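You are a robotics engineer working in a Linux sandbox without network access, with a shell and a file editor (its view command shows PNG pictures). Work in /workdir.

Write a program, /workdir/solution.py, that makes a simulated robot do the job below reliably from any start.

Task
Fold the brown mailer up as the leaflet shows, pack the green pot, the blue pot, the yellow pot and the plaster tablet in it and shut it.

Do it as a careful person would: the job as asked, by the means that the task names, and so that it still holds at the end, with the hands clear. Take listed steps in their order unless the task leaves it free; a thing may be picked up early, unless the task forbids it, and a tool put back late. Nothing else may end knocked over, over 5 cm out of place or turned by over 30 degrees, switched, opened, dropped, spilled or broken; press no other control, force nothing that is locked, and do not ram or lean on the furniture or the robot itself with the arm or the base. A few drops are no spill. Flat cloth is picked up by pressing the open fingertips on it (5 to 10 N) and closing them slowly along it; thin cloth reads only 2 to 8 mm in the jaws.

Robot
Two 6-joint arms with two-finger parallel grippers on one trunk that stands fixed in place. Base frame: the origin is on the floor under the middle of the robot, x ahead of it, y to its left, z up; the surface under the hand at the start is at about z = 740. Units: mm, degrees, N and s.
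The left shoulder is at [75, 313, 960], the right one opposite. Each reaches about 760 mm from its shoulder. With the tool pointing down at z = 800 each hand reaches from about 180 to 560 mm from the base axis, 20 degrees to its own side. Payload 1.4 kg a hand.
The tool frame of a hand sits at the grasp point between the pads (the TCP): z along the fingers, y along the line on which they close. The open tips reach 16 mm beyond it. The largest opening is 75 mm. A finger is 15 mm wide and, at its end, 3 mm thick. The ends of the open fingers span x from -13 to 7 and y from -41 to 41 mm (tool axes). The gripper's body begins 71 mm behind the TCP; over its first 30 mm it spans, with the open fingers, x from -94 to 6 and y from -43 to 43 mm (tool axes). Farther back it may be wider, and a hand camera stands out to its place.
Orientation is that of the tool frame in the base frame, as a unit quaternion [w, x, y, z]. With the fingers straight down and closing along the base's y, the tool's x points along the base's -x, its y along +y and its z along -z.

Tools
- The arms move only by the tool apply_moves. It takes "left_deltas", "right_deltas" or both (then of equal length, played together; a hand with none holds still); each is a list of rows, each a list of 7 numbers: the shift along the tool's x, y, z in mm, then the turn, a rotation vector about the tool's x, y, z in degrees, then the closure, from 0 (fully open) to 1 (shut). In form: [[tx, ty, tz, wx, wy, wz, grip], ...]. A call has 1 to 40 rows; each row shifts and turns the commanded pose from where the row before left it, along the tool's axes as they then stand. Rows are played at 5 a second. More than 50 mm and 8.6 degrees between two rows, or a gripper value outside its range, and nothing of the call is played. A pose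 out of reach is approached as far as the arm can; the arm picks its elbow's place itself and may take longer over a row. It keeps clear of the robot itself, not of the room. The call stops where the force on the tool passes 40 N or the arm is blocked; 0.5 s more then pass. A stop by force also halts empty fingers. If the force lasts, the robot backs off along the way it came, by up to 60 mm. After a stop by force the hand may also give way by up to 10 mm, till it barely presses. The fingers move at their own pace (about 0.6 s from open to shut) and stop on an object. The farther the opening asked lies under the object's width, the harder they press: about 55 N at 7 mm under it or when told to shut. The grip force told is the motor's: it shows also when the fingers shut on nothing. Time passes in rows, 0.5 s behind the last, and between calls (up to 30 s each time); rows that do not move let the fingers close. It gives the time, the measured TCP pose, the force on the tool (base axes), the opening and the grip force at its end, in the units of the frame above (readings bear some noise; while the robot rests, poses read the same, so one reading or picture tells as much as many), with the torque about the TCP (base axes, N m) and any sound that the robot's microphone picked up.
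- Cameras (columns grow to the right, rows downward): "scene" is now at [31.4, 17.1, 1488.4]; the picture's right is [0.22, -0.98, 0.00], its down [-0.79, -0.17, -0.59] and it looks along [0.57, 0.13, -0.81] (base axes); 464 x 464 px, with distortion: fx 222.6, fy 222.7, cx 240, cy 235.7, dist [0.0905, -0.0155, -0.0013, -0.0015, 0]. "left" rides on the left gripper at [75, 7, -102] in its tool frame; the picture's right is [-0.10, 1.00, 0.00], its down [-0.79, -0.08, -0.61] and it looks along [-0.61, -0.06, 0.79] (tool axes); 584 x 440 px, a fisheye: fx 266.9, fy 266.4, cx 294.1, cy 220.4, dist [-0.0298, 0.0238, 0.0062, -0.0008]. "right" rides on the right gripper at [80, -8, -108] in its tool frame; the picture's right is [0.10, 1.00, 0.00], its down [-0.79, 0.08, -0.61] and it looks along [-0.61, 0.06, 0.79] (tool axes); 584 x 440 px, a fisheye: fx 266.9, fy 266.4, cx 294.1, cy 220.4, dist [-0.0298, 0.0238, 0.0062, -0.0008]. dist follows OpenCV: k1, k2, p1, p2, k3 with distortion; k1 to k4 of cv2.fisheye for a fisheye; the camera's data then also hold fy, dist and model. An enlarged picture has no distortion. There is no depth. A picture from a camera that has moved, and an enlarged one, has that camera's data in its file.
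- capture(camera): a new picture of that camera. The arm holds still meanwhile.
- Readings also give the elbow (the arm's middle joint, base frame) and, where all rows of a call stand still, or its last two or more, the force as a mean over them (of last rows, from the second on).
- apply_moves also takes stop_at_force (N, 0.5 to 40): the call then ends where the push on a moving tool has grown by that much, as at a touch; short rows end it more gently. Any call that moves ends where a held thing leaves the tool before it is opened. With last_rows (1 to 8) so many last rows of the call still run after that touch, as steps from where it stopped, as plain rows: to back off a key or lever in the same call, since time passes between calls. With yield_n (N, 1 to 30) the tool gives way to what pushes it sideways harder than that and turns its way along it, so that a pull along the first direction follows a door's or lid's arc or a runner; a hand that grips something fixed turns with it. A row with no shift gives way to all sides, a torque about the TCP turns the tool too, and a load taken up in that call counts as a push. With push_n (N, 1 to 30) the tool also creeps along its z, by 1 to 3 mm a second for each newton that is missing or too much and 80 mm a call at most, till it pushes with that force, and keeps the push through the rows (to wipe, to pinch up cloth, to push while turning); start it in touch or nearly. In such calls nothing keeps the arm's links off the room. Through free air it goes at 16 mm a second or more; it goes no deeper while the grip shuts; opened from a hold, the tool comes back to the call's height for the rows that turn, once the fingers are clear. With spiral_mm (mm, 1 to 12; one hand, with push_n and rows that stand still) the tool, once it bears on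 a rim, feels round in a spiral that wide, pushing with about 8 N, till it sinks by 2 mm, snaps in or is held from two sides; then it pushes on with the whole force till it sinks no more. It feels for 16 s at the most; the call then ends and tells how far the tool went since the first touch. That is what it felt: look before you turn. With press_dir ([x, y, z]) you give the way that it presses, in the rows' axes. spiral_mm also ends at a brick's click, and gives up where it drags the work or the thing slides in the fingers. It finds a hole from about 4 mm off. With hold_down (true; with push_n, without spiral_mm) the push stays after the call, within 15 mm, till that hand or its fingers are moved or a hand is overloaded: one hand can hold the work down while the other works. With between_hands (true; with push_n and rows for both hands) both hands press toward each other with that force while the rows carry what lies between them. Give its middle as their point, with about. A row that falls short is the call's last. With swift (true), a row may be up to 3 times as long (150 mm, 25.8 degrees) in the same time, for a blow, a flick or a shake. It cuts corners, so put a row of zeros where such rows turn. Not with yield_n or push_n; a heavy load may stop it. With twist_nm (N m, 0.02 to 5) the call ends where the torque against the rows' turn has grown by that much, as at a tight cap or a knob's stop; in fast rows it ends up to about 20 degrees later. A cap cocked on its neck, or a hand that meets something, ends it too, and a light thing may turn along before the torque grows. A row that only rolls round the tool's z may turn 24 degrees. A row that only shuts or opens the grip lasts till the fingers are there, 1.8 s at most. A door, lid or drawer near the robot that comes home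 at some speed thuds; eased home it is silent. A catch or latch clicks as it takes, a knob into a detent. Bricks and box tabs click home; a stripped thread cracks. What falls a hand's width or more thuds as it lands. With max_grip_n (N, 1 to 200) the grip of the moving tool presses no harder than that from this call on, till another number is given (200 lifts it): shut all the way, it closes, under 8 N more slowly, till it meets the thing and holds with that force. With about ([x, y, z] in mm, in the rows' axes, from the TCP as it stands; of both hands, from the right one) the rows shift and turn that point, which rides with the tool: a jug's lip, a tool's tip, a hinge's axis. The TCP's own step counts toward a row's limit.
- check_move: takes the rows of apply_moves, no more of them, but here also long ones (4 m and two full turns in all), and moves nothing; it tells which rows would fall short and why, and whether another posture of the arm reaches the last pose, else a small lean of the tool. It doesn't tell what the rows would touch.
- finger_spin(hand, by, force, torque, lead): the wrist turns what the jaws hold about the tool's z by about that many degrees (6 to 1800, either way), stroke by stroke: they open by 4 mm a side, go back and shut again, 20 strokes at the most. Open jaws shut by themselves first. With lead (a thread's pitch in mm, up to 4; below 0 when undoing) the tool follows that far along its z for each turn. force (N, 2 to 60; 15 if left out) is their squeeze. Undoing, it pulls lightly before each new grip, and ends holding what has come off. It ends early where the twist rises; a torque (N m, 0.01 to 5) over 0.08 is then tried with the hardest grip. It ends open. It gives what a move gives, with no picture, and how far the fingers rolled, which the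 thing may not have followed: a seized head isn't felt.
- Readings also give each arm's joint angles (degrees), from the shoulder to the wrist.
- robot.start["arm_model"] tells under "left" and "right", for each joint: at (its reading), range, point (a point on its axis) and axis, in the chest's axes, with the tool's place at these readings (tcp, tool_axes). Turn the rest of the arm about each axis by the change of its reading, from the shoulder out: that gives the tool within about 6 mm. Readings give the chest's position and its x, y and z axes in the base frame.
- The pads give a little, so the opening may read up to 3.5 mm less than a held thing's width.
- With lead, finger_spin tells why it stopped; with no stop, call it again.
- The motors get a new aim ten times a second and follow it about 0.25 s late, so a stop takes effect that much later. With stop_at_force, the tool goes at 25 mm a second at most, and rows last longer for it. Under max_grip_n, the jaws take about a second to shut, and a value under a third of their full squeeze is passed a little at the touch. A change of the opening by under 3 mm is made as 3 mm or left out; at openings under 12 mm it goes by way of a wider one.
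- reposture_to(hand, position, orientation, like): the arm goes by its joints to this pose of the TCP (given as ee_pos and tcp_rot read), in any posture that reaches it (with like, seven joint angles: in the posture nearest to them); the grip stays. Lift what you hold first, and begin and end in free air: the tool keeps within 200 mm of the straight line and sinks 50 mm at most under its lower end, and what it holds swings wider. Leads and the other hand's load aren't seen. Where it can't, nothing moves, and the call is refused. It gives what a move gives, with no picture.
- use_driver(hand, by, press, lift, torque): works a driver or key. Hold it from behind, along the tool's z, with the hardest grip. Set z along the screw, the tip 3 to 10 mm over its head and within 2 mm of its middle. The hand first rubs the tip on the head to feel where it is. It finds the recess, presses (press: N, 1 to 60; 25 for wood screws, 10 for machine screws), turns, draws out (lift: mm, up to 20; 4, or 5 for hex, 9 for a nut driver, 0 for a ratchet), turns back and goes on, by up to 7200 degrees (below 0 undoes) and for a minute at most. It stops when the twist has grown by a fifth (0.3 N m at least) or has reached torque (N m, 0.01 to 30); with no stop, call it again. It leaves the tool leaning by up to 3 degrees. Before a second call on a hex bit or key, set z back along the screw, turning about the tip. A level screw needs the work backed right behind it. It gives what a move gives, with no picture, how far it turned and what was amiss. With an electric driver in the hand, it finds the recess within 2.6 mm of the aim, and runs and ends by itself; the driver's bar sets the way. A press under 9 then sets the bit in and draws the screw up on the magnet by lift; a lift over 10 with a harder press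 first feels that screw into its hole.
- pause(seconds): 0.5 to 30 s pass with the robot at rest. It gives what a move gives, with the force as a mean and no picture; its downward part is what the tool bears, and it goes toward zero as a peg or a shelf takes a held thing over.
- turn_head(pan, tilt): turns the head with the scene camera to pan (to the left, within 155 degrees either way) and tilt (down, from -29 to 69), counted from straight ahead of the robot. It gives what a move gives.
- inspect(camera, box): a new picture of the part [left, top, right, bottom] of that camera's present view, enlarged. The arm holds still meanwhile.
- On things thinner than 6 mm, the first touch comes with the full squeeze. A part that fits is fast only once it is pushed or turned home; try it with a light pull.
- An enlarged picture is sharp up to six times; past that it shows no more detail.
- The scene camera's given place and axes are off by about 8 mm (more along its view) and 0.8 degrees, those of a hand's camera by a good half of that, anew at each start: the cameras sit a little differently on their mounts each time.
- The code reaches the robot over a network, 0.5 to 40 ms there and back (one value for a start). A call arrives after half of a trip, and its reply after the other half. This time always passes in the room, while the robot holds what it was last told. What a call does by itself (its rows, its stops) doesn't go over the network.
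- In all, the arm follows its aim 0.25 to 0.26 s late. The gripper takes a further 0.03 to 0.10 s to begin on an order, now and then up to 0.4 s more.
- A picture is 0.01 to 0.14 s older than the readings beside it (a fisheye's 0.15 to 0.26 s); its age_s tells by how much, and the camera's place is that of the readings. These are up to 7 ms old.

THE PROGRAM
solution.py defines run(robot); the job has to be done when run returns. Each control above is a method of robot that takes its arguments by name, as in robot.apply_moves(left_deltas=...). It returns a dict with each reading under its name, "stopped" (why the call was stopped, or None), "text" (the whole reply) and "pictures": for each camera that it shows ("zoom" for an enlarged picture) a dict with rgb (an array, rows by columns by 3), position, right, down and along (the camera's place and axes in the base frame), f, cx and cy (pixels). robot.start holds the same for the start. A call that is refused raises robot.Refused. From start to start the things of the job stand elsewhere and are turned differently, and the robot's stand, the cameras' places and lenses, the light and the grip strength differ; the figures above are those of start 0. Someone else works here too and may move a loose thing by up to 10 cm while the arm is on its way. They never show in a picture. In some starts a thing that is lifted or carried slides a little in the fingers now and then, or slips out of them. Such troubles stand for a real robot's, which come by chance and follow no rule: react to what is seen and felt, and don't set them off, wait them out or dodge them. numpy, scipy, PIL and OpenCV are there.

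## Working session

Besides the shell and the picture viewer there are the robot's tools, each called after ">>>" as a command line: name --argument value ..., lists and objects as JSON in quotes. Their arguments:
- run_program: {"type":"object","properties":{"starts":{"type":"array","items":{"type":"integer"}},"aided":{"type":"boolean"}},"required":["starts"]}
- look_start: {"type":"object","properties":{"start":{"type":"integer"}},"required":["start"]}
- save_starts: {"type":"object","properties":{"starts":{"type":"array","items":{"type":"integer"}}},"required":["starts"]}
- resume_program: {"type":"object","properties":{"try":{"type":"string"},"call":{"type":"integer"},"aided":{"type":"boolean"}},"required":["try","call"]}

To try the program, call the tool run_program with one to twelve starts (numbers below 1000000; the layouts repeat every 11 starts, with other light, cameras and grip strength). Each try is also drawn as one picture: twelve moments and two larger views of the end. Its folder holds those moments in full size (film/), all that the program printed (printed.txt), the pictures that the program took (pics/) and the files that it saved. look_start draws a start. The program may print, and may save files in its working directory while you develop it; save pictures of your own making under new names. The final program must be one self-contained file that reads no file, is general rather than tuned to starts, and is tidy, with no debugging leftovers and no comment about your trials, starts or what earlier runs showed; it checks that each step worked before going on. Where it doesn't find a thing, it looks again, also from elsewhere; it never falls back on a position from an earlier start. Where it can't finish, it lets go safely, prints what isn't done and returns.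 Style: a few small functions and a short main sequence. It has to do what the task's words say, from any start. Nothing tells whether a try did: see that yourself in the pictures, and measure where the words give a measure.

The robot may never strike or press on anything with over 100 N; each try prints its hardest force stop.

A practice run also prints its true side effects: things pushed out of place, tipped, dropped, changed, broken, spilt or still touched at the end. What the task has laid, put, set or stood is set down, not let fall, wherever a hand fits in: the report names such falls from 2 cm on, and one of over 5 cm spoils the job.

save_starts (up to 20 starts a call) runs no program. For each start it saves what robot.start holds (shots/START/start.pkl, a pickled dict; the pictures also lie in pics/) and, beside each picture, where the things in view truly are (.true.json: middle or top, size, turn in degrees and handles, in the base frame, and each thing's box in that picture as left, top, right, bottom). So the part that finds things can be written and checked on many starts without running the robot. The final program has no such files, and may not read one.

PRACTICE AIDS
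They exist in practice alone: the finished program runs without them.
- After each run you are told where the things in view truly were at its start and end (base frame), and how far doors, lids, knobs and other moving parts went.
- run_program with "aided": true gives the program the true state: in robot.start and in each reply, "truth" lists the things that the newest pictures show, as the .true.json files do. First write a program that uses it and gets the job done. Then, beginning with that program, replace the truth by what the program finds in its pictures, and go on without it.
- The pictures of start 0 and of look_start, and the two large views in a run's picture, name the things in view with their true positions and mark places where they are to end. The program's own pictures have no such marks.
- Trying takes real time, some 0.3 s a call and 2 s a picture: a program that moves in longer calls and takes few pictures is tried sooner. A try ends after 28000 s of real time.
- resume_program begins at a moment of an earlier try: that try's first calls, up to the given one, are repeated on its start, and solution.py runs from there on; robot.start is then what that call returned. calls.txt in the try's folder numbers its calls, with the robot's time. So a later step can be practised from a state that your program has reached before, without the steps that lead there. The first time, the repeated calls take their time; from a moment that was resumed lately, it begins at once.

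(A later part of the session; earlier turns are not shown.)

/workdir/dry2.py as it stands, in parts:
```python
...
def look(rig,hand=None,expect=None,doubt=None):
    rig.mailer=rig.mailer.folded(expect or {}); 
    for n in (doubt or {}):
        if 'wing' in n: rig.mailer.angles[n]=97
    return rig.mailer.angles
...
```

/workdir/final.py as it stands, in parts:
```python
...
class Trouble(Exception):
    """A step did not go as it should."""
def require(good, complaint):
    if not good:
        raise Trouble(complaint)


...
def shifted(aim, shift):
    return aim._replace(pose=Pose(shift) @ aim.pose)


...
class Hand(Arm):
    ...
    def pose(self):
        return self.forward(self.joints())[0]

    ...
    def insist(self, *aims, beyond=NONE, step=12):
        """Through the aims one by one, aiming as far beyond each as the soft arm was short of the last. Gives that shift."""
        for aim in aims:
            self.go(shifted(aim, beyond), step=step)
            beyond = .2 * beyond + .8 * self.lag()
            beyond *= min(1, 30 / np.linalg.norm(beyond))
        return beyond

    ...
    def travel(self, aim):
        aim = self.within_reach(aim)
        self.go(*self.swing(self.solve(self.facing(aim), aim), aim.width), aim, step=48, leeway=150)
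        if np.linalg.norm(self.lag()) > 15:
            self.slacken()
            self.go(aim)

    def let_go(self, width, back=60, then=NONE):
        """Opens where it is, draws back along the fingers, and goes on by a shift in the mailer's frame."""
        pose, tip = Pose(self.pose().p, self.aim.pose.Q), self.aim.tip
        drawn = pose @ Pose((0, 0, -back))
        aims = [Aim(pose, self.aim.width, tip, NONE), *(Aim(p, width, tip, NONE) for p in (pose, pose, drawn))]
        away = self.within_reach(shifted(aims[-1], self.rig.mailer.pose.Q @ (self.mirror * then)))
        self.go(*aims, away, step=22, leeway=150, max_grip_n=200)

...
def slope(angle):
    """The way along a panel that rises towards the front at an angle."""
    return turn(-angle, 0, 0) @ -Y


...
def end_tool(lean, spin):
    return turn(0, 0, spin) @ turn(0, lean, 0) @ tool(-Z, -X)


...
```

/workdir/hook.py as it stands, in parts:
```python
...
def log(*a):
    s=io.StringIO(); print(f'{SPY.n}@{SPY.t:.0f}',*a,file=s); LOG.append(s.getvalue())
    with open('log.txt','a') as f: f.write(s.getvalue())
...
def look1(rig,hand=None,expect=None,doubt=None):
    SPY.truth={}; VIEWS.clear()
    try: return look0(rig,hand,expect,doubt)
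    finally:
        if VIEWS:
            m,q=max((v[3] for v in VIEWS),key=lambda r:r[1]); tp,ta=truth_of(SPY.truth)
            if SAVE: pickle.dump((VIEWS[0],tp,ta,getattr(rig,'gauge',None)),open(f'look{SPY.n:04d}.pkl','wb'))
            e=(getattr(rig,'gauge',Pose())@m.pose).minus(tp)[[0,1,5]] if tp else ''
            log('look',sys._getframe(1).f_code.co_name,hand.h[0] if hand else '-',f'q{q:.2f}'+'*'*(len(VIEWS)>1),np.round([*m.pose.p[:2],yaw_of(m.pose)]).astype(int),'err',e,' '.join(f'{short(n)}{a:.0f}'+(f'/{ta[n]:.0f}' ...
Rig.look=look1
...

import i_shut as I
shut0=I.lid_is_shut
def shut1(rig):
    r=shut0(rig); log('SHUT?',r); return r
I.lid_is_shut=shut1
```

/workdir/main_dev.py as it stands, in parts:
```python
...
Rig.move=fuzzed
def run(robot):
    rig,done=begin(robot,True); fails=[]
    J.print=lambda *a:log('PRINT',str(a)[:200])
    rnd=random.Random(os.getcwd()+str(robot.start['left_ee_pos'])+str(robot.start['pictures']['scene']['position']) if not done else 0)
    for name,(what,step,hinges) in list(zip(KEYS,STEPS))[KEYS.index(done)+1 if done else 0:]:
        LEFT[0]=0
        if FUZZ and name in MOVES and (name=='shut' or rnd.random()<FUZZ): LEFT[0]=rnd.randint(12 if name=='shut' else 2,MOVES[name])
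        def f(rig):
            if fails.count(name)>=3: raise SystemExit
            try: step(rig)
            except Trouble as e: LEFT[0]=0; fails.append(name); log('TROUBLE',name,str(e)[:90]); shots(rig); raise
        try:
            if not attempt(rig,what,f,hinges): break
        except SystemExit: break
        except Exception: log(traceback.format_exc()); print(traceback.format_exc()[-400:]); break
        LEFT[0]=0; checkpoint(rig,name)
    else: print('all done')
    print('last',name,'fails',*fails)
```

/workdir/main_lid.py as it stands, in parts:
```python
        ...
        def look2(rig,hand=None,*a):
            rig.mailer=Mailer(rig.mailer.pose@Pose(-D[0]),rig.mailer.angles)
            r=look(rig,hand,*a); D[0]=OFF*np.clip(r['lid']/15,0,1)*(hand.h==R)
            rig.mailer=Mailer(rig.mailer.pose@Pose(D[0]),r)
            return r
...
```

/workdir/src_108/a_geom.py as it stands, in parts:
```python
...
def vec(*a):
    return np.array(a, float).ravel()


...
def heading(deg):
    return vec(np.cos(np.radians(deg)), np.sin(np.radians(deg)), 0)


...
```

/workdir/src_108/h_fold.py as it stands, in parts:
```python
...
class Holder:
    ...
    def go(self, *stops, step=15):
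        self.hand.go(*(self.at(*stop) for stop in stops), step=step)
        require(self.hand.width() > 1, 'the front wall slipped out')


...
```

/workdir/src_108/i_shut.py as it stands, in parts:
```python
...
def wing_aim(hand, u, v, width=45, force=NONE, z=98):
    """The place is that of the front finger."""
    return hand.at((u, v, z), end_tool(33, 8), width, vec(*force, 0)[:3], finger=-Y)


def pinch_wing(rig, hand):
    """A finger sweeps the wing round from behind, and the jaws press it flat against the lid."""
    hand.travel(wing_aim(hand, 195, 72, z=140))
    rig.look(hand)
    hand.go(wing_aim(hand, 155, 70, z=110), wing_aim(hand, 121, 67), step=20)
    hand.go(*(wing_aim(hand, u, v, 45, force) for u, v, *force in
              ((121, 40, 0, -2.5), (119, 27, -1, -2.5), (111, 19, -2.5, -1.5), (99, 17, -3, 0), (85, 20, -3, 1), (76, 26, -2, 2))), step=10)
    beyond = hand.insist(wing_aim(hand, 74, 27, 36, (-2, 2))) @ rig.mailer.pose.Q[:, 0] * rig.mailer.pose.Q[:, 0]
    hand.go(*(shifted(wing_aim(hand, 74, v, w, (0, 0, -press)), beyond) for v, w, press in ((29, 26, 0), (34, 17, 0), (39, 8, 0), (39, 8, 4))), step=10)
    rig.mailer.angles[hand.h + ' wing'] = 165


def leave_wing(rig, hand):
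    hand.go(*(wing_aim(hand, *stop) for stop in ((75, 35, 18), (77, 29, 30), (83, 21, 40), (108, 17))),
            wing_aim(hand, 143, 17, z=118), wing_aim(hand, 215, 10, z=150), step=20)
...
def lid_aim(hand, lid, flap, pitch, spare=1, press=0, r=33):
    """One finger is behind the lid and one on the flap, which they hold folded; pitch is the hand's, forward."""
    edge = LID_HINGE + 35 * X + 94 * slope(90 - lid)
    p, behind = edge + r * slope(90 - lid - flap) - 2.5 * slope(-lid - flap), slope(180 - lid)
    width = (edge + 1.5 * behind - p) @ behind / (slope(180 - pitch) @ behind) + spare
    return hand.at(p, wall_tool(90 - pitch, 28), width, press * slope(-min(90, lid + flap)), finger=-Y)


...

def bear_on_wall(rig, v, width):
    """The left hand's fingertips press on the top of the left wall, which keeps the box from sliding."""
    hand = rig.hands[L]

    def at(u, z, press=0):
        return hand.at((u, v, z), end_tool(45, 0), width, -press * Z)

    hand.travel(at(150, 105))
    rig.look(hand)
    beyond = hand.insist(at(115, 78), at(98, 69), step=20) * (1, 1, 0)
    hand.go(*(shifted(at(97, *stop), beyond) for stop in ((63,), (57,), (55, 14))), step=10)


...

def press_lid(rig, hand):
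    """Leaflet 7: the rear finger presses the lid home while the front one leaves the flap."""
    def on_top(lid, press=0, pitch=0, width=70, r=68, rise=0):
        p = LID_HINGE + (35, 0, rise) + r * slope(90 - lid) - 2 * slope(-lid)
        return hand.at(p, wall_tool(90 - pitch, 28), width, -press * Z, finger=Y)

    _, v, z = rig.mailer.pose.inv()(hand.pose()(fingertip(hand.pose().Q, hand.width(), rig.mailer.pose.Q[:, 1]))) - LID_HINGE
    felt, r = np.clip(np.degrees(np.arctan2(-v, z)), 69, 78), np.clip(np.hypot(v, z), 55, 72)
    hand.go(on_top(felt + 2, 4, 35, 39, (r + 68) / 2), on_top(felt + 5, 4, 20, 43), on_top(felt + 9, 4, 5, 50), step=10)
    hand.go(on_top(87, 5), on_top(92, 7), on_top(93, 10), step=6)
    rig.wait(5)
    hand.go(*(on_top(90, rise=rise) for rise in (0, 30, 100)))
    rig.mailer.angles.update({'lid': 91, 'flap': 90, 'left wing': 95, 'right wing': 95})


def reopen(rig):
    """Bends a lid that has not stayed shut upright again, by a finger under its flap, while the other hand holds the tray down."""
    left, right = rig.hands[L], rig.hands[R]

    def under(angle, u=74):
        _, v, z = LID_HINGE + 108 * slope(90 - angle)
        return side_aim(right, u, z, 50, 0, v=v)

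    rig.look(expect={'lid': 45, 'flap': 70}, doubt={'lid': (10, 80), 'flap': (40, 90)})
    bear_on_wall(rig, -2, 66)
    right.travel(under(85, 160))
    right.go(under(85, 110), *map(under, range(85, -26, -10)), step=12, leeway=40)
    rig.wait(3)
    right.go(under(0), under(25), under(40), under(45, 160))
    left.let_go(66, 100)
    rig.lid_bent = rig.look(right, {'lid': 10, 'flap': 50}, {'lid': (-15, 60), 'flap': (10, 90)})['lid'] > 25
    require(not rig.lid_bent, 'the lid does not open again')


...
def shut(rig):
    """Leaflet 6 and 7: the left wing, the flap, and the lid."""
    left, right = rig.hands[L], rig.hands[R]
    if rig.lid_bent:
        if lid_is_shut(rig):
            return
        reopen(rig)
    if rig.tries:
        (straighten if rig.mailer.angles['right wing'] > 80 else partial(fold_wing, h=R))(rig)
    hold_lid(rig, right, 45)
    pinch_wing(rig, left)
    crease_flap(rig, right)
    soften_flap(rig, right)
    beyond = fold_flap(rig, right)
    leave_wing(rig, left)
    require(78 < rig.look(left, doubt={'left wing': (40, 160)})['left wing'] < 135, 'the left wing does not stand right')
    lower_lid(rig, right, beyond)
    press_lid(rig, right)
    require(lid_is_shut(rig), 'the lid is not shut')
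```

View /workdir/m.png

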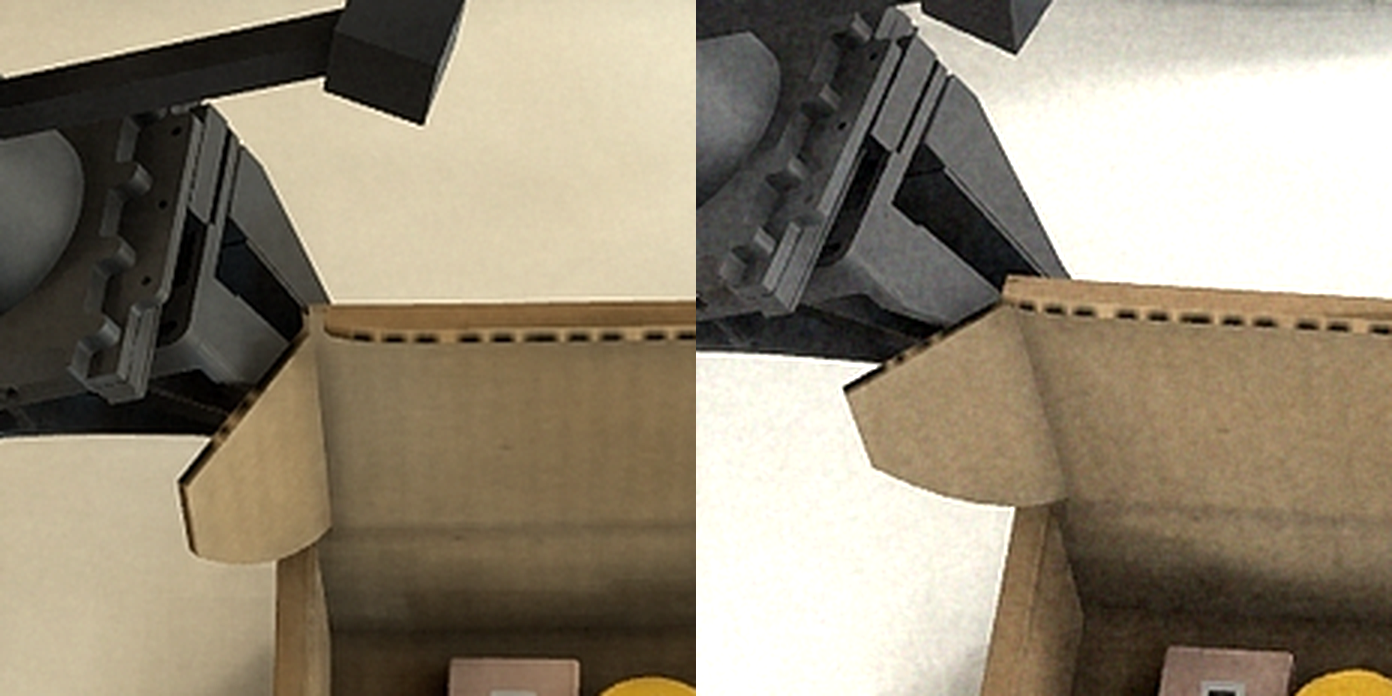

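```bash
cd /workdir
python3 - <<'E'
s=open('src/i_shut.py').read()
a=s.index('def pinch_wing'); b=s.index("    beyond = hand.insist(wing_aim(hand, 74, 27, 36")
s=s[:a]+'''def pinch_wing(rig, hand):
    """A finger sweeps the wing round from behind, following the box as it gives way, and the jaws press the wing flat against the lid."""
    name = hand.h + ' wing'
    hand.travel(wing_aim(hand, 195, 72, z=140))
    rest, beyond = rig.look(hand)[name], NONE
    hand.go(wing_aim(hand, 155, 70, z=110), wing_aim(hand, 121, 67), step=20)
    for angle in (18, 40, 62, 84, 104):
        u, v, _ = vec(92, 50, 0) + 31 * heading(-angle)
        push = np.clip((angle - rest + 10) / 11, 0, 2.8) * heading(-angle - 90)
        beyond = hand.insist(wing_aim(hand, u, v, 45, push), beyond=beyond, step=10)
        rig.look(hand, {name: max(rest, angle + 10)})
    require(hand.tip()[1] < 36, f'the finger is not round the {name}')
    hand.go(wing_aim(hand, 76, 26, 45, (-2, 2)), step=10)
'''+s[b:]
s=s.replace("    rig.mailer.angles[hand.h + ' wing'] = 165\n","    rig.mailer.angles[name] = 165\n")
a=s.index('def bear_on_wall'); b=s.index('def press_lid')
s=s[:a]+'''def bear_on_wall(rig, u, v, width):
    """The left hand's fingertips press on the top of the left wall, which keeps the box from sliding. The wing has to pass them."""
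    hand = rig.hands[L]

    def at(out, z, press=0):
        return hand.at((u + out, v, z), end_tool(55, 0), width, -press * Z)

    hand.travel(at(50, 105))
    rig.look(hand)
    beyond = hand.insist(at(18, 78), at(1, 70), step=20) * (1, 1, 0)
    hand.go(*(shifted(at(0, *stop), beyond) for stop in ((64,), (58,), (56, 14))), step=10)


def lid_tilt(angles):
    return angles['back'] + angles['lid'] - 90


def lowering(hand, lid):
    return lid_aim(hand, lid, 110 + lid / 5, np.interp(lid, (0, 22, 48, 69), (0, 14, 35, 47)), press=4, r=38 - lid / 14)


def lead_flap_in(rig, hand, first_steps, beyond):
    """Leads the flap in behind the front wall, and tells whether it went in. The hand's way is mended by how the lid and the flap follow."""
    at, mend = partial(lowering, hand), NONE
    rig.look(hand)
    for lid in first_steps:
        beyond = hand.insist(shifted(at(lid), mend), beyond=beyond) * (1, 0, 1)
        angles = rig.look(hand, {'lid': rig.mailer.angles['lid'] + 7, 'flap': 118}, {'lid': (lid - 24, lid + 12), 'flap': (105, 135)})
        require(rig.mailer.pose.p[0] > rig.table.front + 28, 'the box slides')
        tilt = lid_tilt(angles)
        on, out = rig.mailer.pose.Q @ slope(-tilt), rig.mailer.pose.Q @ slope(90 - tilt)
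        ahead = np.clip((hand.pose().p - at(tilt).pose.p - mend) @ on, -mend @ on, 8)
        mend = mend + .6 * ahead * on + np.clip((angles['flap'] - 117) / 4, -2.5, 2.5) * out
    for lid in (49, 57, 64, 69):
        beyond = hand.insist(shifted(at(lid), mend), beyond=vec(max(5, beyond[0]), 0, beyond[2]))
    return lid_tilt(rig.look(hand, {'lid': 69}, {'lid': (40, 80), 'flap': (105, 135)})) > 57


def lower_lid(rig, hand, beyond):
    """Leaflet 7. If the wing is held up by the other hand's fingertips, the lid is raised a little and they are set farther out."""
    rig.lid_bent = True
    for u, first_steps in ((98.5, (10, 16, 23, 31, 40)), (100.5, (31, 36, 41)), (102, (31, 36, 41))):
        bear_on_wall(rig, u, -30, 24)
        if lead_flap_in(rig, hand, first_steps, beyond):
            return rig.hands[L].let_go(24, 100)
        hand.go(*(lowering(hand, lid) for lid in (55, 45, 35, 26)))
        rig.mailer.angles.update({'lid': 26, 'flap': 115})
        rig.hands[L].let_go(24)
    raise Trouble('the flap does not go in')


'''+s[b:]
s=s.replace("bear_on_wall(rig, -2, 66)","bear_on_wall(rig, 98, -2, 66)").replace("doubt={'left wing': (40, 160)}","doubt={'left wing': (0, 160)}")
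open('src/i_shut.py','w').write(s)
E
cat dry2.py; grep -n "def heading" -A3 src/a_geom.py; sed -n 1,26p src/d_arm.py
```

```text
"""Kinematic dry run of the new code: python3 dry2.py x y [dx dy dyaw] [steps]"""
import sys; sys.path.insert(0,'/workdir/src')
import dry,pickle,numpy as np
import j_main as J, f_move as F, g_lay as G, h_fold as H, i_shut as I, d_arm as D
from j_main import *
np.set_printoptions(precision=1,suppress=True,linewidth=200)
class Fake(dry.Fake):
    def reply(s,**k):
        r=super().reply(); r['stopped']=None; r['heard']='click'; return r
    def apply_moves(s,**k):
        import io,contextlib
        o=io.StringIO()
        with contextlib.redirect_stdout(o): r=super().apply_moves(**k)
        f=sys._getframe(2)
        while f.f_code.co_name in('go','travel','move','let_go','home','insist'): f=f.f_back
        if o.getvalue(): print('  ','phys' if s.phys else 'cmd ',f.f_code.co_name,f.f_lineno,o.getvalue().split(' ',3)[3].strip())
        return r
def look(rig,hand=None,expect=None,doubt=None):
    rig.mailer=rig.mailer.folded(expect or {}); 
    for n in (doubt or {}):
        if 'wing' in n: rig.mailer.angles[n]=97
    return rig.mailer.angles
Rig.look=look; I.lid_is_shut=lambda r:[r.hands[L].home(),r.hands[R].travel(r.hands[R].at((190,-48,130),wall_tool(90,30),OPEN)),r.hands[R].home()]; Rig.from_hand=lambda s,h:None
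Hand.joints=lambda s:getattr(s,'goal',vec(s.rig.reply[s.h+'_joint angles'])[JOINTS])
Hand.width=lambda s:max(s.aim.width,getattr(s,'holding',2.2)) if s.aim else 75
TH={}
def search(rig,names):
    for h in rig.hands.values(): h.home()
    return {n:TH[n] for n in names}
def find_thing(view,name,p,span,shade=0):
    for h in RIG.hands.values(): h.holding=40 if name==TABLET else 36
    return 1,TH[name]
G.search=I.search=search; G.find_thing=find_thing; I.pack=pack=I.put_in
def run(x,y,d=(0,0,0),phys=False,only=None):
    global RIG
    f=Fake(0); f.phys=phys
    F.SPRING=D.SPRING*(1e9 if phys else 1); F.FRICTION=D.FRICTION*(0 if phys else 1)
    rig=RIG=Rig(f); rig.table=Table(x-125,y+370,None,None); flat,work,last=work_places(rig)
    rig.mailer=Mailer(flat@Pose((d[0],d[1],0),turn(0,0,d[2])))
    for k,n in enumerate(THINGS): TH[n]=on_table(430+60*(k%2),300 if k<2 else -250,-80)
    for h in rig.hands.values(): h.home()
    def jolt(r,work=work): r.mailer=Mailer(work@Pose((d[0],d[1],0),turn(0,0,d[2])),r.mailer.angles); [setattr(h,'holding',2.2) for h in r.hands.values()]
    steps=[('lift',lift_front),('back',lambda r:crease_back(r,50)),('earsR',lambda r:fold_ears(r,R)),('side',crease_side),('jolt',jolt),('earsL',lambda r:fold_ears(r,L)),('rollR',roll_right),('rollL',roll_left),('straight',straighten),
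           *[('pack',lambda r,n=n:pack(r,n)) for n in THINGS],("jolt",lambda r:jolt(r,last)),('wing',lambda r:fold_wing(r,R)),('shut',shut),('half',lambda r:r.mailer.angles.update(lid=39,flap=65)),('reopen',reopen)]
    for name,g in steps:
        try: g(rig)
        except Trouble as e:
            import traceback; tb=traceback.extract_tb(sys.exc_info()[2]); print('  TROUBLE',name,e,[(t.name,t.lineno) for t in tb if t.name not in('run','<lambda>','move','solve','require','<listcomp>')])
            for h in rig.hands.values(): h.command=reading_pose(rig.reply,h.h)
        if only==name: break
    print('phys' if phys else 'cmd',x,y,d,'calls',f.n,'time',round(f.t))
if __name__=='__main__':
    a=[float(v) for v in sys.argv[1:6]]
    for phys in(False,True): run(a[0],a[1],a[2:] or (0,0,0),phys,sys.argv[6] if len(sys.argv)>6 else None)
40:def heading(deg):
41-    return vec(np.cos(np.radians(deg)), np.sin(np.radians(deg)), 0)
42-
43-
from c_see import *

# ---------------------------------------------------------------- the arms

JOINTS = [0, 1, 3, 4, 5, 6]
SPRING = vec(80, 80, 80, 10, 10, 10)          # N m / rad
FRICTION = vec(.2, .7, .55, .48, .42, .3)     # degrees of lag


def reading_pose(reply, h):
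    w, x, y, z = reply[h + '_tcp_rot']
    return Pose(reply[h + '_ee_pos'], Rotation.from_quat([x, y, z, w]).as_matrix())


def hand_spheres(pose, width):
    fingers = [(x, s * (width + t) / 2, z, t / 2 + 4) for s in (-1, 1)
               for z, back, t in ((13, -4, 3), (5, -11, 5), (-4, -18, 7), (-14, -28, 11), (-26, -45, 17), (-42, -80, 26), (-60, -94, 26))
               for x in np.arange(6 - t / 2, back, -max(t, 6))]
    body = [(x, y, -80, 26) for x in (-12, -45, -78) for y in (-38, 0, 38)] + [(-44, 0, -120, 44), (25, 0, -130, 18), (80, 0, -115, 32)]
    spheres = np.array(fingers + body)
    return np.c_[pose(spheres[:, :3]), spheres[:, 3]]


class Arm:
    """An arm's kinematics, and what the pictures tell of the errors of its joints and of its camera's mount."""
```

```bash
cd /workdir && python3 - <<'E'
s=open('src/i_shut.py').read()
s=s.replace("end_tool(55, 0)","end_tool(45, 0)").replace("at(1, 70), step=20","at(1, 69), step=20").replace("((64,), (58,), (56, 14))","((63,), (57,), (55, 14))")
s=s.replace("((98.5, (10, 16, 23, 31, 40)), (100.5, (31, 36, 41)), (102, (31, 36, 41)))","((99.5, (10, 16, 23, 31, 40)), (102, (31, 36, 41)))")
open('src/i_shut.py','w').write(s)
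E
python3 dry2.py 400 25 0 0 0 2>&1 | tail -12 | cut -c1-200; python3 dry2.py 400 -45 0 0 -8 2>&1 | tail -8| cut -c1-200;  python3 dry2.py 490 40 0 0 0 2>&1 | tail -8| cut -c1-200
```

```text
cmd 400.0 25.0 [0.0, 0.0, 0.0] calls 220 time 478
phys 400.0 25.0 [0.0, 0.0, 0.0] calls 220 time 447
cmd 400.0 -45.0 [0.0, 0.0, -8.0] calls 243 time 517
phys 400.0 -45.0 [0.0, 0.0, -8.0] calls 243 time 484
cmd 490.0 40.0 [0.0, 0.0, 0.0] calls 220 time 478
phys 490.0 40.0 [0.0, 0.0, 0.0] calls 220 time 447
```

```bash
cd /workdir && python3 - <<'E'
s=open('main_dev.py').read()
s=s.replace("def run(robot):","""import i_shut as I
MODE=['']; look2=Rig.look; bear0=I.bear_on_wall
def look3(rig,hand=None,expect=None,doubt=None):
    sweep=sys._getframe(1).f_code.co_name=='pinch_wing' and expect
    r=look1b(rig,hand,expect,doubt)
    if sweep:
        u,v,z=hand.tip()-(92,50,0); log('POLAR',hand.h[0],round(np.hypot(u,v)),round(np.degrees(np.arctan2(-v,u))),round(z))
        if MODE[0]=='sweep'+hand.h and list(expect.values())[0]==94: MODE[0]=''; raise Trouble('INJECTED')
    return r
def look1b(rig,*a): return look2(rig,*a)
Rig.look=look3
def bear1(rig,u,v,w):
    if MODE[0]=='stall': MODE[0]=''; u,v=u-6.5,v+6; log('INJECTED stall')
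    bear0(rig,u,v,w)
I.bear_on_wall=bear1
def run(robot):""")
s=s.replace("    for name,(what","    MODE[0]=rnd.choice(['','','','stall','stall','stall','sweepright','sweepleft']) if TEST else ''; log('MODE',MODE[0])\n    for name,(what").replace("FUZZ=0","FUZZ=0; TEST=1")
open('main_dev.py','w').write(s)
s=open('hook.py').read()
s=s.replace("log('look',sys._getframe(1).f_code.co_name","log('look',sys._getframe(3 if sys._getframe(1).f_code.co_name=='look1b' else 1).f_code.co_name")
open('hook.py','w').write(s)
E
cp main_dev.py solution.py; python3 -c "import solution; print('ok')"
```

```text
ok
```

>>> run_program --starts '[110,111,112,113,114,115,116,117,118,119,120]' --aided true

```text
start 110: the program ran to its end; ended at 722 s after 454 calls; force stops 0; side effects: none; picture: runs/110_start110/film.png
truly, at the start (base frame, mm): brown mailer middle [416.0, 61.0, 741.0], turned -94.0 degrees; green pot middle [593.0, 257.0, 754.0], turned 108.0 degrees; brown mailer inside top [420.0, 60.0, 743.0], turned -94.0 degrees; blue pot middle [528.0, 335.0, 754.0], turned 101.0 degrees; yellow pot middle [586.0, -125.0, 754.0], turned 15.0 degrees; plaster tablet middle [559.0, -211.0, 750.0], turned -95.0 degrees; tall blue weir middle [500.0, -400.0, 784.0], turned -90.0 degrees; middle yellow weir middle [500.0, -440.0, 779.0], turned -90.0 degrees; trap lid middle [388.0, -595.0, 753.0], turned -90.0 degrees; low green weir middle [500.0, -360.0, 774.0], turned -90.0 degrees; trap tank middle [570.0, -609.0, 792.0], turned -90.0 degrees; brown mailer right inner wall middle [404.0, -125.0, 741.0], turned to 0.0 degrees (shut 90.0, open 0.0); brown mailer left inner wall middle [428.0, 246.0, 741.0], turned to 0.0 degrees (shut 90.0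, open 0.0); brown mailer right wall top middle [406.0, -97.0, 741.0], turned to 0.0 degrees (shut 90.0, open 0.0); brown mailer left wall top middle [426.0, 218.0, 741.0], turned to 0.0 degrees (shut 90.0, open 0.0); plate middle [680.0, 690.0, 831.0], turned 90.0 degrees
truly, at the end (base frame, mm): brown mailer middle [396.0, 32.0, 741.0], turned -92.0 degrees; green pot middle [398.0, -27.0, 757.0], turned 22.0 degrees; brown mailer inside top [400.0, 32.0, 743.0], turned -92.0 degrees; blue pot middle [398.0, 9.0, 757.0], turned 12.0 degrees; yellow pot middle [398.0, 46.0, 757.0], turned 82.0 degrees; plaster tablet middle [400.0, 80.0, 753.0], turned -4.0 degrees; tall blue weir middle [500.0, -400.0, 784.0], turned -90.0 degrees; middle yellow weir middle [500.0, -440.0, 779.0], turned -90.0 degrees; low green weir middle [500.0, -360.0, 774.0], turned -90.0 degrees; trap lid middle [388.0, -595.0, 753.0], turned -90.0 degrees; brown mailer left wall top middle [400.0, 132.0, 793.0], turned to 86.0 degrees (shut 90.0, open 0.0); brown mailer left outer wall middle [400.0, 136.0, 767.0], turned to 89.4 degrees (shut 90.0, open 0.0); brown mailer left inner wall middle [400.0, 129.0, 768.0], turned to 93.1 degrees (shut 90.0, open 0.0); brown mailer left lid wing middle [400.0, 121.0, 772.0], turned to 101.1 degrees (shut 90.0, open 0.0); brown mailer right wall top middle [392.0, -68.0, 793.0], turned to 83.1 degrees (shut 90.0, open 0.0); trap tank middle [570.0, -609.0, 792.0], turned -90.0 degrees
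truly, parts that move: brown mailer right inner wall turns from 90 (shut) to 0 (open) degrees: 0 at the start, 0 to 109.4 on the way, 96 at the end; brown mailer left inner wall turns from 90 (shut) to 0 (open) degrees: 0 at the start, 0 to 101.6 on the way, 93.1 at the end; brown mailer right wall top turns from 90 (shut) to 0 (open) degrees: 0 at the start, 0 to 94.8 on the way, 83.1 at the end; brown mailer left wall top turns from 90 (shut) to 0 (open) degrees: 0 at the start, 0 to 98.4 on the way, 86 at the end; brown mailer left front ear turns from 90 (shut) to 0 (open) degrees: -0 at the start, -0 to 172 on the way, 89.4 at the end; brown mailer left outer wall turns from 90 (shut) to 0 (open) degrees: -0 at the start, -1.9 to 90.8 on the way, 89.4 at the end; brown mailer left back ear turns from 90 (shut) to 0 (open) degrees: 0 at the start, -6.3 to 172 on the way, 89.4 at the end; brown mailer left lid wing turns from 90 (shut) to 0 (open) degrees: 0 at the start, 0 to 170.8 on the way, 101.1 at the end
all done
last shut fails

start 111: the program ran to its end; ended at 748 s after 484 calls; force stops 0; side effects: none; picture: runs/110_start111/film.png
truly, at the start (base frame, mm): brown mailer middle [437.0, 119.0, 741.0], turned -81.0 degrees; green pot middle [667.0, 391.0, 754.0], turned 88.0 degrees; brown mailer inside top [441.0, 119.0, 743.0], turned -81.0 degrees; blue pot middle [406.0, 400.0, 754.0], turned 85.0 degrees; yellow pot middle [614.0, -113.0, 754.0], turned -114.0 degrees; plaster tablet middle [485.0, -141.0, 750.0], turned -28.0 degrees; brown mailer left front ear middle [345.0, 226.0, 741.0], turned to -0.0 degrees (shut 90.0, open 0.0); brown mailer left inner wall middle [407.0, 302.0, 741.0], turned to 0.0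 degrees (shut 90.0, open 0.0); brown mailer left wall top middle [411.0, 274.0, 741.0], turned to 0.0 degrees (shut 90.0, open 0.0); brown mailer left outer wall middle [416.0, 246.0, 741.0], turned to -0.0 degrees (shut 90.0, open 0.0); brown mailer left back ear middle [489.0, 250.0, 741.0], turned to 0.0 degrees (shut 90.0, open 0.0); brown mailer front wall middle [363.0, 107.0, 741.0], turned to 0.0 degrees (shut 90.0, open 0.0); trap lid middle [438.0, -545.0, 753.0], turned -90.0 degrees; middle yellow weir middle [550.0, -390.0, 779.0], turned -90.0 degrees; tall blue weir middle [550.0, -350.0, 784.0], turned -90.0 degrees; brown mailer back wall middle [510.0, 130.0, 741.0], turned to -0.0 degrees (shut 90.0, open 0.0)
truly, at the end (base frame, mm): brown mailer middle [403.0, 42.0, 741.0], turned -95.0 degrees; green pot middle [401.0, -16.0, 757.0], turned -14.0 degrees; brown mailer inside top [407.0, 41.0, 743.0], turned -95.0 degrees; blue pot middle [403.0, 19.0, 757.0], turned -21.0 degrees; yellow pot middle [403.0, 58.0, 757.0], turned -48.0 degrees; plaster tablet middle [413.0, 100.0, 753.0], turned -5.0 degrees; trap lid middle [438.0, -545.0, 753.0], turned -90.0 degrees; middle yellow weir middle [550.0, -390.0, 779.0], turned -90.0 degrees; tall blue weir middle [550.0, -350.0, 784.0], turned -90.0 degrees; low green weir middle [550.0, -310.0, 774.0], turned -90.0 degrees; brown mailer left wall top middle [411.0, 142.0, 792.0], turned to 92.6 degrees (shut 90.0, open 0.0); brown mailer left front ear middle [383.0, 144.0, 766.0], turned to 89.4 degrees (shut 90.0, open 0.0); brown mailer left outer wall middle [411.0, 145.0, 767.0], turned to 89.5 degrees (shut 90.0, open 0.0); brown mailer left inner wall middle [411.0, 138.0, 767.0], turned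 to 86.6 degrees (shut 90.0, open 0.0); brown mailer left lid wing middle [411.0, 130.0, 772.0], turned to 100.5 degrees (shut 90.0, open 0.0); brown mailer right wall top middle [395.0, -58.0, 793.0], turned to 86.8 degrees (shut 90.0, open 0.0)
truly, parts that move: brown mailer left front ear turns from 90 (shut) to 0 (open) degrees: -0 at the start, -0 to 172 on the way, 89.4 at the end; brown mailer left inner wall turns from 90 (shut) to 0 (open) degrees: 0 at the start, 0 to 100.2 on the way, 86.6 at the end; brown mailer left wall top turns from 90 (shut) to 0 (open) degrees: 0 at the start, 0 to 98.3 on the way, 92.6 at the end; brown mailer left outer wall turns from 90 (shut) to 0 (open) degrees: -0 at the start, -2.1 to 90.8 on the way, 89.5 at the end; brown mailer left back ear turns from 90 (shut) to 0 (open) degrees: 0 at the start, -5.5 to 172 on the way, 89.4 at the end; brown mailer front wall turns from 90 (shut) to 0 (open) degrees: 0 at the start, 0 to 89.9 on the way, 89.1 at the end; brown mailer back wall turns from 90 (shut) to 0 (open) degrees: -0 at the start, -0 to 140.1 on the way, 91.4 at the end; brown mailer left lid wing turns from 90 (shut) to 0 (open) degrees: 0 at the start, 0 to 169.1 on the way, 100.5 at the end
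all done
last shut fails tablet

start 112: the program ran to its end; ended at 704 s after 451 calls; force stops 0; side effects: none; picture: runs/110_start112/film.png
truly, at the start (base frame, mm): brown mailer middle [436.0, 67.0, 741.0], turned -69.0 degrees; green pot middle [342.0, 322.0, 754.0], turned -88.0 degrees; brown mailer inside top [439.0, 68.0, 743.0], turned -69.0 degrees; blue pot middle [583.0, 287.0, 754.0], turned -149.0 degrees; yellow pot middle [532.0, -233.0, 754.0], turned 127.0 degrees; plaster tablet middle [340.0, -190.0, 750.0], turned 94.0 degrees; brown mailer left front ear middle [324.0, 154.0, 741.0], turned to -0.0 degrees (shut 90.0, open 0.0); brown mailer left outer wall middle [389.0, 187.0, 741.0], turned to -0.0 degrees (shut 90.0, open 0.0); brown mailer left wall top middle [379.0, 214.0, 741.0], turned to 0.0 degrees (shut 90.0, open 0.0); brown mailer left inner wall middle [369.0, 240.0, 741.0], turned to 0.0 degrees (shut 90.0, open 0.0); brown mailer left back ear middle [460.0, 206.0, 741.0], turned to 0.0 degrees (shut 90.0, open 0.0); brown mailer right front ear middle [411.0, -72.0, 741.0], turned to -0.0 degrees (shut 90.0, open 0.0); brown mailer front wall middle [366.0, 40.0, 741.0], turned to 0.0 degrees (shut 90.0, open 0.0); brown mailer back wall middle [505.0, 94.0, 741.0], turned to -0.0 degrees (shut 90.0, open 0.0); brown mailer left lid wing middle [534.0, 223.0, 741.0], turned to 0.0 degrees (shut 90.0, open 0.0); brown mailer right outer wall middle [482.0, -54.0, 741.0], turned to -0.0 degrees (shut 90.0, open 0.0)
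truly, at the end (base frame, mm): brown mailer middle [400.0, 41.0, 741.0], turned -92.0 degrees; green pot middle [404.0, -23.0, 757.0], turned -176.0 degrees; brown mailer inside top [404.0, 40.0, 743.0], turned -92.0 degrees; blue pot middle [403.0, 16.0, 757.0], turned 125.0 degrees; yellow pot middle [400.0, 53.0, 757.0], turned -154.0 degrees; plaster tablet middle [402.0, 88.0, 753.0], turned 177.0 degrees; tall blue weir middle [500.0, -400.0, 784.0], turned -90.0 degrees; middle yellow weir middle [500.0, -440.0, 779.0], turned -90.0 degrees; low green weir middle [500.0, -360.0, 774.0], turned -90.0 degrees; trap lid middle [388.0, -595.0, 753.0], turned -90.0 degrees; brown mailer left wall top middle [403.0, 141.0, 792.0], turned to 92.2 degrees (shut 90.0, open 0.0); brown mailer left outer wall middle [403.0, 144.0, 767.0], turned to 89.4 degrees (shut 90.0, open 0.0); brown mailer left inner wall middle [403.0, 137.0, 768.0], turned to 87.0 degrees (shut 90.0, open 0.0); brown mailer left lid wing middle [403.0, 129.0, 772.0], turned to 102.2 degrees (shut 90.0, open 0.0); brown mailer right wall top middle [397.0, -60.0, 793.0], turned to 87.3 degrees (shut 90.0, open 0.0); trap tank middle [570.0, -609.0, 792.0], turned -90.0 degrees
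truly, parts that move: brown mailer left front ear turns from 90 (shut) to 0 (open) degrees: -0 at the start, -0 to 172 on the way, 90.1 at the end; brown mailer left outer wall turns from 90 (shut) to 0 (open) degrees: -0 at the start, -2 to 90.8 on the way, 89.4 at the end; brown mailer left wall top turns from 90 (shut) to 0 (open) degrees: 0 at the start, 0 to 98.4 on the way, 92.2 at the end; brown mailer left inner wall turns from 90 (shut) to 0 (open) degrees: 0 at the start, 0 to 102.8 on the way, 87 at the end; brown mailer left back ear turns from 90 (shut) to 0 (open) degrees: 0 at the start, -5.7 to 172 on the way, 89.4 at the end; brown mailer right front ear turns from 90 (shut) to 0 (open) degrees: -0 at the start, -0.7 to 172 on the way, 89.4 at the end; brown mailer front wall turns from 90 (shut) to 0 (open) degrees: 0 at the start, 0 to 89.7 on the way, 89 at the end; brown mailer back wall turns from 90 (shut) to 0 (open) degrees: -0 at the start, -0 to 140.1 on the way, 91.5 at the end
all done
last shut fails

start 113: the program ran to its end; ended at 1120 s after 799 calls; force stops 0; side effects: none; picture: runs/110_start113/film.png
truly, at the start (base frame, mm): brown mailer middle [546.0, 142.0, 741.0], turned 94.0 degrees; green pot middle [653.0, 344.0, 754.0], turned 71.0 degrees; brown mailer inside top [542.0, 142.0, 743.0], turned 94.0 degrees; blue pot middle [538.0, 375.0, 754.0], turned 69.0 degrees; yellow pot middle [485.0, -148.0, 754.0], turned -66.0 degrees; plaster tablet middle [590.0, -258.0, 750.0], turned 106.0 degrees; brown mailer right lid wing middle [391.0, 241.0, 741.0], turned to 0.0 degrees (shut 90.0, open 0.0); brown mailer tuck flap middle [330.0, 126.0, 741.0], turned to -0.0 degrees (shut 90.0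, open 0.0); brown mailer lid middle [399.0, 131.0, 741.0], turned to -0.0 degrees (shut 90.0, open 0.0); brown mailer right back ear middle [465.0, 257.0, 741.0], turned to 0.0 degrees (shut 90.0, open 0.0); brown mailer back wall middle [472.0, 136.0, 741.0], turned to -0.0 degrees (shut 90.0, open 0.0); brown mailer right outer wall middle [537.0, 270.0, 741.0], turned to -0.0 degrees (shut 90.0, open 0.0); trap lid middle [438.0, -595.0, 753.0], turned -90.0 degrees; brown mailer right wall top middle [535.0, 299.0, 741.0], turned to 0.0 degrees (shut 90.0, open 0.0); tall blue weir middle [550.0, -400.0, 784.0], turned -90.0 degrees; brown mailer left lid wing middle [406.0, 21.0, 741.0], turned to 0.0 degrees (shut 90.0, open 0.0)
truly, at the end (base frame, mm): brown mailer middle [410.0, 31.0, 741.0], turned -93.0 degrees; green pot middle [411.0, -25.0, 757.0], turned -21.0 degrees; brown mailer inside top [414.0, 31.0, 743.0], turned -93.0 degrees; blue pot middle [412.0, 13.0, 757.0], turned -32.0 degrees; yellow pot middle [413.0, 49.0, 757.0], turned -3.0 degrees; plaster tablet middle [417.0, 85.0, 753.0], turned 175.0 degrees; tall blue weir middle [550.0, -400.0, 784.0], turned -90.0 degrees; middle yellow weir middle [550.0, -440.0, 779.0], turned -90.0 degrees; low green weir middle [550.0, -360.0, 774.0], turned -90.0 degrees; trap lid middle [438.0, -595.0, 753.0], turned -90.0 degrees; brown mailer left wall top middle [416.0, 131.0, 793.0], turned to 83.4 degrees (shut 90.0, open 0.0); brown mailer left front ear middle [388.0, 133.0, 766.0], turned to 89.4 degrees (shut 90.0, open 0.0); brown mailer left outer wall middle [417.0, 135.0, 767.0], turned to 89.5 degrees (shut 90.0, open 0.0); brown mailer left inner wall middle [416.0, 128.0, 769.0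], turned to 95.7 degrees (shut 90.0, open 0.0); brown mailer left lid wing middle [416.0, 119.0, 772.0], turned to 101.4 degrees (shut 90.0, open 0.0); brown mailer right wall top middle [405.0, -69.0, 793.0], turned to 87.0 degrees (shut 90.0, open 0.0)
truly, parts that move: brown mailer right lid wing turns from 90 (shut) to 0 (open) degrees: 0 at the start, -0.5 to 168.1 on the way, 99.1 at the end; brown mailer tuck flap turns from 90 (shut) to 0 (open) degrees: -0 at the start, -2.5 to 128.1 on the way, 88.2 at the end; brown mailer lid turns from 90 (shut) to 0 (open) degrees: -0 at the start, -0.4 to 91.3 on the way, 91.3 at the end; brown mailer right back ear turns from 90 (shut) to 0 (open) degrees: 0 at the start, 0 to 172 on the way, 89.4 at the end; brown mailer back wall turns from 90 (shut) to 0 (open) degrees: -0 at the start, -0 to 140.2 on the way, 91.5 at the end; brown mailer right outer wall turns from 90 (shut) to 0 (open) degrees: -0 at the start, -0 to 91.8 on the way, 89.4 at the end; brown mailer right wall top turns from 90 (shut) to 0 (open) degrees: 0 at the start, 0 to 97.1 on the way, 87 at the end; brown mailer left lid wing turns from 90 (shut) to 0 (open) degrees: 0 at the start, -0.2 to 170 on the way, 101.4 at the end
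all done
last shut fails walls rollL

start 114: the program ran to its end; ended at 204 s after 129 calls; force stops 0; side effects: none; picture: runs/110_start114/film.png
truly, at the start (base frame, mm): brown mailer middle [490.0, 81.0, 741.0], turned -116.0 degrees; green pot middle [663.0, 235.0, 754.0], turned -34.0 degrees; brown mailer inside top [494.0, 79.0, 743.0], turned -116.0 degrees; blue pot middle [499.0, 378.0, 754.0], turned 138.0 degrees; yellow pot middle [496.0, -136.0, 754.0], turned -46.0 degrees; plaster tablet middle [512.0, -251.0, 750.0], turned 88.0 degrees; trap lid middle [488.0, -545.0, 753.0], turned -90.0 degrees; brown mailer front wall middle [424.0, 114.0, 741.0], turned to 0.0 degrees (shut 90.0, open 0.0); brown mailer right front ear middle [371.0, 5.0, 741.0], turned to -0.0 degrees (shut 90.0, open 0.0); middle yellow weir middle [600.0, -390.0, 779.0], turned -90.0 degrees; tall blue weir middle [600.0, -350.0, 784.0], turned -90.0 degrees; brown mailer left front ear middle [479.0, 222.0, 741.0], turned to -0.0 degrees (shut 90.0, open 0.0); brown mailer right outer wall middle [433.0, -34.0, 741.0], turned to -0.0 degrees (shut 90.0, open 0.0); low green weir middle [600.0, -310.0, 774.0], turned -90.0 degrees; brown mailer right wall top middle [420.0, -60.0, 741.0], turned to 0.0 degrees (shut 90.0, open 0.0); brown mailer right inner wall middle [407.0, -85.0, 741.0], turned to 0.0 degrees (shut 90.0, open 0.0)
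truly, at the end (base frame, mm): brown mailer middle [486.0, 64.0, 742.0], turned -102.0 degrees; green pot middle [420.0, 381.0, 754.0], turned -16.0 degrees; brown mailer inside top [490.0, 63.0, 743.0], turned -102.0 degrees; blue pot middle [499.0, 378.0, 754.0], turned 138.0 degrees; yellow pot middle [438.0, -286.0, 754.0], turned -64.0 degrees; plaster tablet middle [512.0, -251.0, 750.0], turned 88.0 degrees; trap lid middle [488.0, -545.0, 753.0], turned -90.0 degrees; brown mailer left front ear middle [440.0, 198.0, 742.0], turned to 0.0 degrees (shut 90.0, open 0.0); middle yellow weir middle [600.0, -390.0, 779.0], turned -90.0 degrees; tall blue weir middle [600.0, -350.0, 784.0], turned -90.0 degrees; brown mailer left inner wall middle [525.0, 246.0, 742.0], turned to -0.0 degrees (shut 90.0, open 0.0); low green weir middle [600.0, -310.0, 774.0], turned -90.0 degrees; brown mailer left wall top middle [519.0, 219.0, 742.0], turned to 0.2 degrees (shut 90.0, open 0.0); brown mailer left outer wall middle [513.0, 190.0, 742.0], turned to 0.1 degrees (shut 90.0, open 0.0); brown mailer right inner wall middle [448.0, -118.0, 742.0], turned to -0.0 degrees (shut 90.0, open 0.0); brown mailer right wall top middle [454.0, -90.0, 742.0], turned to -0.0 degrees (shut 90.0, open 0.0)
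truly, parts that move: brown mailer front wall turns from 90 (shut) to 0 (open) degrees: 0 at the start, 0 to 0 on the way, -0 at the end; brown mailer right front ear turns from 90 (shut) to 0 (open) degrees: -0 at the start, -0 to -0 on the way, 0 at the end; brown mailer left front ear turns from 90 (shut) to 0 (open) degrees: -0 at the start, -0 to -0 on the way, 0 at the end; brown mailer right outer wall turns from 90 (shut) to 0 (open) degrees: -0 at the start, -0 to -0 on the way, 0 at the end; brown mailer right wall top turns from 90 (shut) to 0 (open) degrees: 0 at the start, 0 to 0 on the way, -0 at the end; brown mailer right inner wall turns from 90 (shut) to 0 (open) degrees: 0 at the start, 0 to 0 on the way, -0 at the end; brown mailer left inner wall turns from 90 (shut) to 0 (open) degrees: 0 at the start, 0 to 0 on the way, -0 at the end; brown mailer left wall top turns from 90 (shut) to 0 (open) degrees: 0 at the start, 0 to 0.2 on the way, 0.2 at the end
last walls fails walls walls walls

start 115: the program ran to its end; ended at 715 s after 459 calls; force stops 0; side effects: none; picture: runs/110_start115/film.png
truly, at the start (base frame, mm): brown mailer middle [441.0, -25.0, 741.0], turned -90.0 degrees; green pot middle [515.0, 218.0, 754.0], turned 84.0 degrees; brown mailer inside top [445.0, -25.0, 743.0], turned -90.0 degrees; blue pot middle [615.0, 246.0, 754.0], turned -45.0 degrees; yellow pot middle [630.0, -264.0, 754.0], turned -81.0 degrees; plaster tablet middle [435.0, -302.0, 750.0], turned -66.0 degrees; trap lid middle [438.0, -645.0, 753.0], turned -90.0 degrees; tall blue weir middle [550.0, -450.0, 784.0], turned -90.0 degrees; middle yellow weir middle [550.0, -490.0, 779.0], turned -90.0 degrees; low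 green weir middle [550.0, -410.0, 774.0], turned -90.0 degrees; brown mailer left inner wall middle [441.0, 161.0, 741.0], turned to 0.0 degrees (shut 90.0, open 0.0); brown mailer right inner wall middle [441.0, -211.0, 741.0], turned to 0.0 degrees (shut 90.0, open 0.0); brown mailer left wall top middle [441.0, 133.0, 741.0], turned to 0.0 degrees (shut 90.0, open 0.0); brown mailer right wall top middle [441.0, -183.0, 741.0], turned to 0.0 degrees (shut 90.0, open 0.0); brown mailer right front ear middle [368.0, -146.0, 741.0], turned to -0.0 degrees (shut 90.0, open 0.0); brown mailer left front ear middle [368.0, 96.0, 741.0], turned to -0.0 degrees (shut 90.0, open 0.0)
truly, at the end (base frame, mm): brown mailer middle [395.0, -14.0, 741.0], turned -92.0 degrees; green pot middle [398.0, -77.0, 757.0], turned -1.0 degrees; brown mailer inside top [399.0, -14.0, 743.0], turned -92.0 degrees; blue pot middle [401.0, -41.0, 757.0], turned -132.0 degrees; yellow pot middle [399.0, -4.0, 757.0], turned 3.0 degrees; plaster tablet middle [398.0, 32.0, 753.0], turned -3.0 degrees; tall blue weir middle [550.0, -450.0, 784.0], turned -90.0 degrees; low green weir middle [550.0, -410.0, 774.0], turned -90.0 degrees; middle yellow weir middle [550.0, -490.0, 779.0], turned -90.0 degrees; brown mailer right wall top middle [392.0, -114.0, 793.0], turned to 83.8 degrees (shut 90.0, open 0.0); brown mailer right front ear middle [364.0, -113.0, 766.0], turned to 89.4 degrees (shut 90.0, open 0.0); brown mailer right outer wall middle [392.0, -117.0, 767.0], turned to 89.5 degrees (shut 90.0, open 0.0); brown mailer right inner wall middle [392.0, -110.0, 769.0], turned to 95.3 degrees (shut 90.0, open 0.0); brown mailer right lid wing middle [393.0, -103.0, 772.0], turned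 to 96.9 degrees (shut 90.0, open 0.0); trap lid middle [438.0, -645.0, 753.0], turned -90.0 degrees; brown mailer left wall top middle [398.0, 87.0, 793.0], turned to 84.4 degrees (shut 90.0, open 0.0)
truly, parts that move: brown mailer left inner wall turns from 90 (shut) to 0 (open) degrees: 0 at the start, 0 to 106.6 on the way, 94.8 at the end; brown mailer right inner wall turns from 90 (shut) to 0 (open) degrees: 0 at the start, 0 to 96.8 on the way, 95.3 at the end; brown mailer left wall top turns from 90 (shut) to 0 (open) degrees: 0 at the start, 0 to 97.9 on the way, 84.4 at the end; brown mailer right wall top turns from 90 (shut) to 0 (open) degrees: 0 at the start, 0 to 97.3 on the way, 83.8 at the end; brown mailer right front ear turns from 90 (shut) to 0 (open) degrees: -0 at the start, -0.7 to 172 on the way, 89.4 at the end; brown mailer left front ear turns from 90 (shut) to 0 (open) degrees: -0 at the start, -0 to 172 on the way, 89.4 at the end; brown mailer left outer wall turns from 90 (shut) to 0 (open) degrees: -0 at the start, -1.9 to 90.8 on the way, 89.5 at the end; brown mailer right outer wall turns from 90 (shut) to 0 (open) degrees: -0 at the start, -0 to 90.9 on the way, 89.5 at the end
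all done
last shut fails

start 116: the program ran to its end; ended at 902 s after 563 calls; force stops 0; side effects: none; picture: runs/110_start116/film.png
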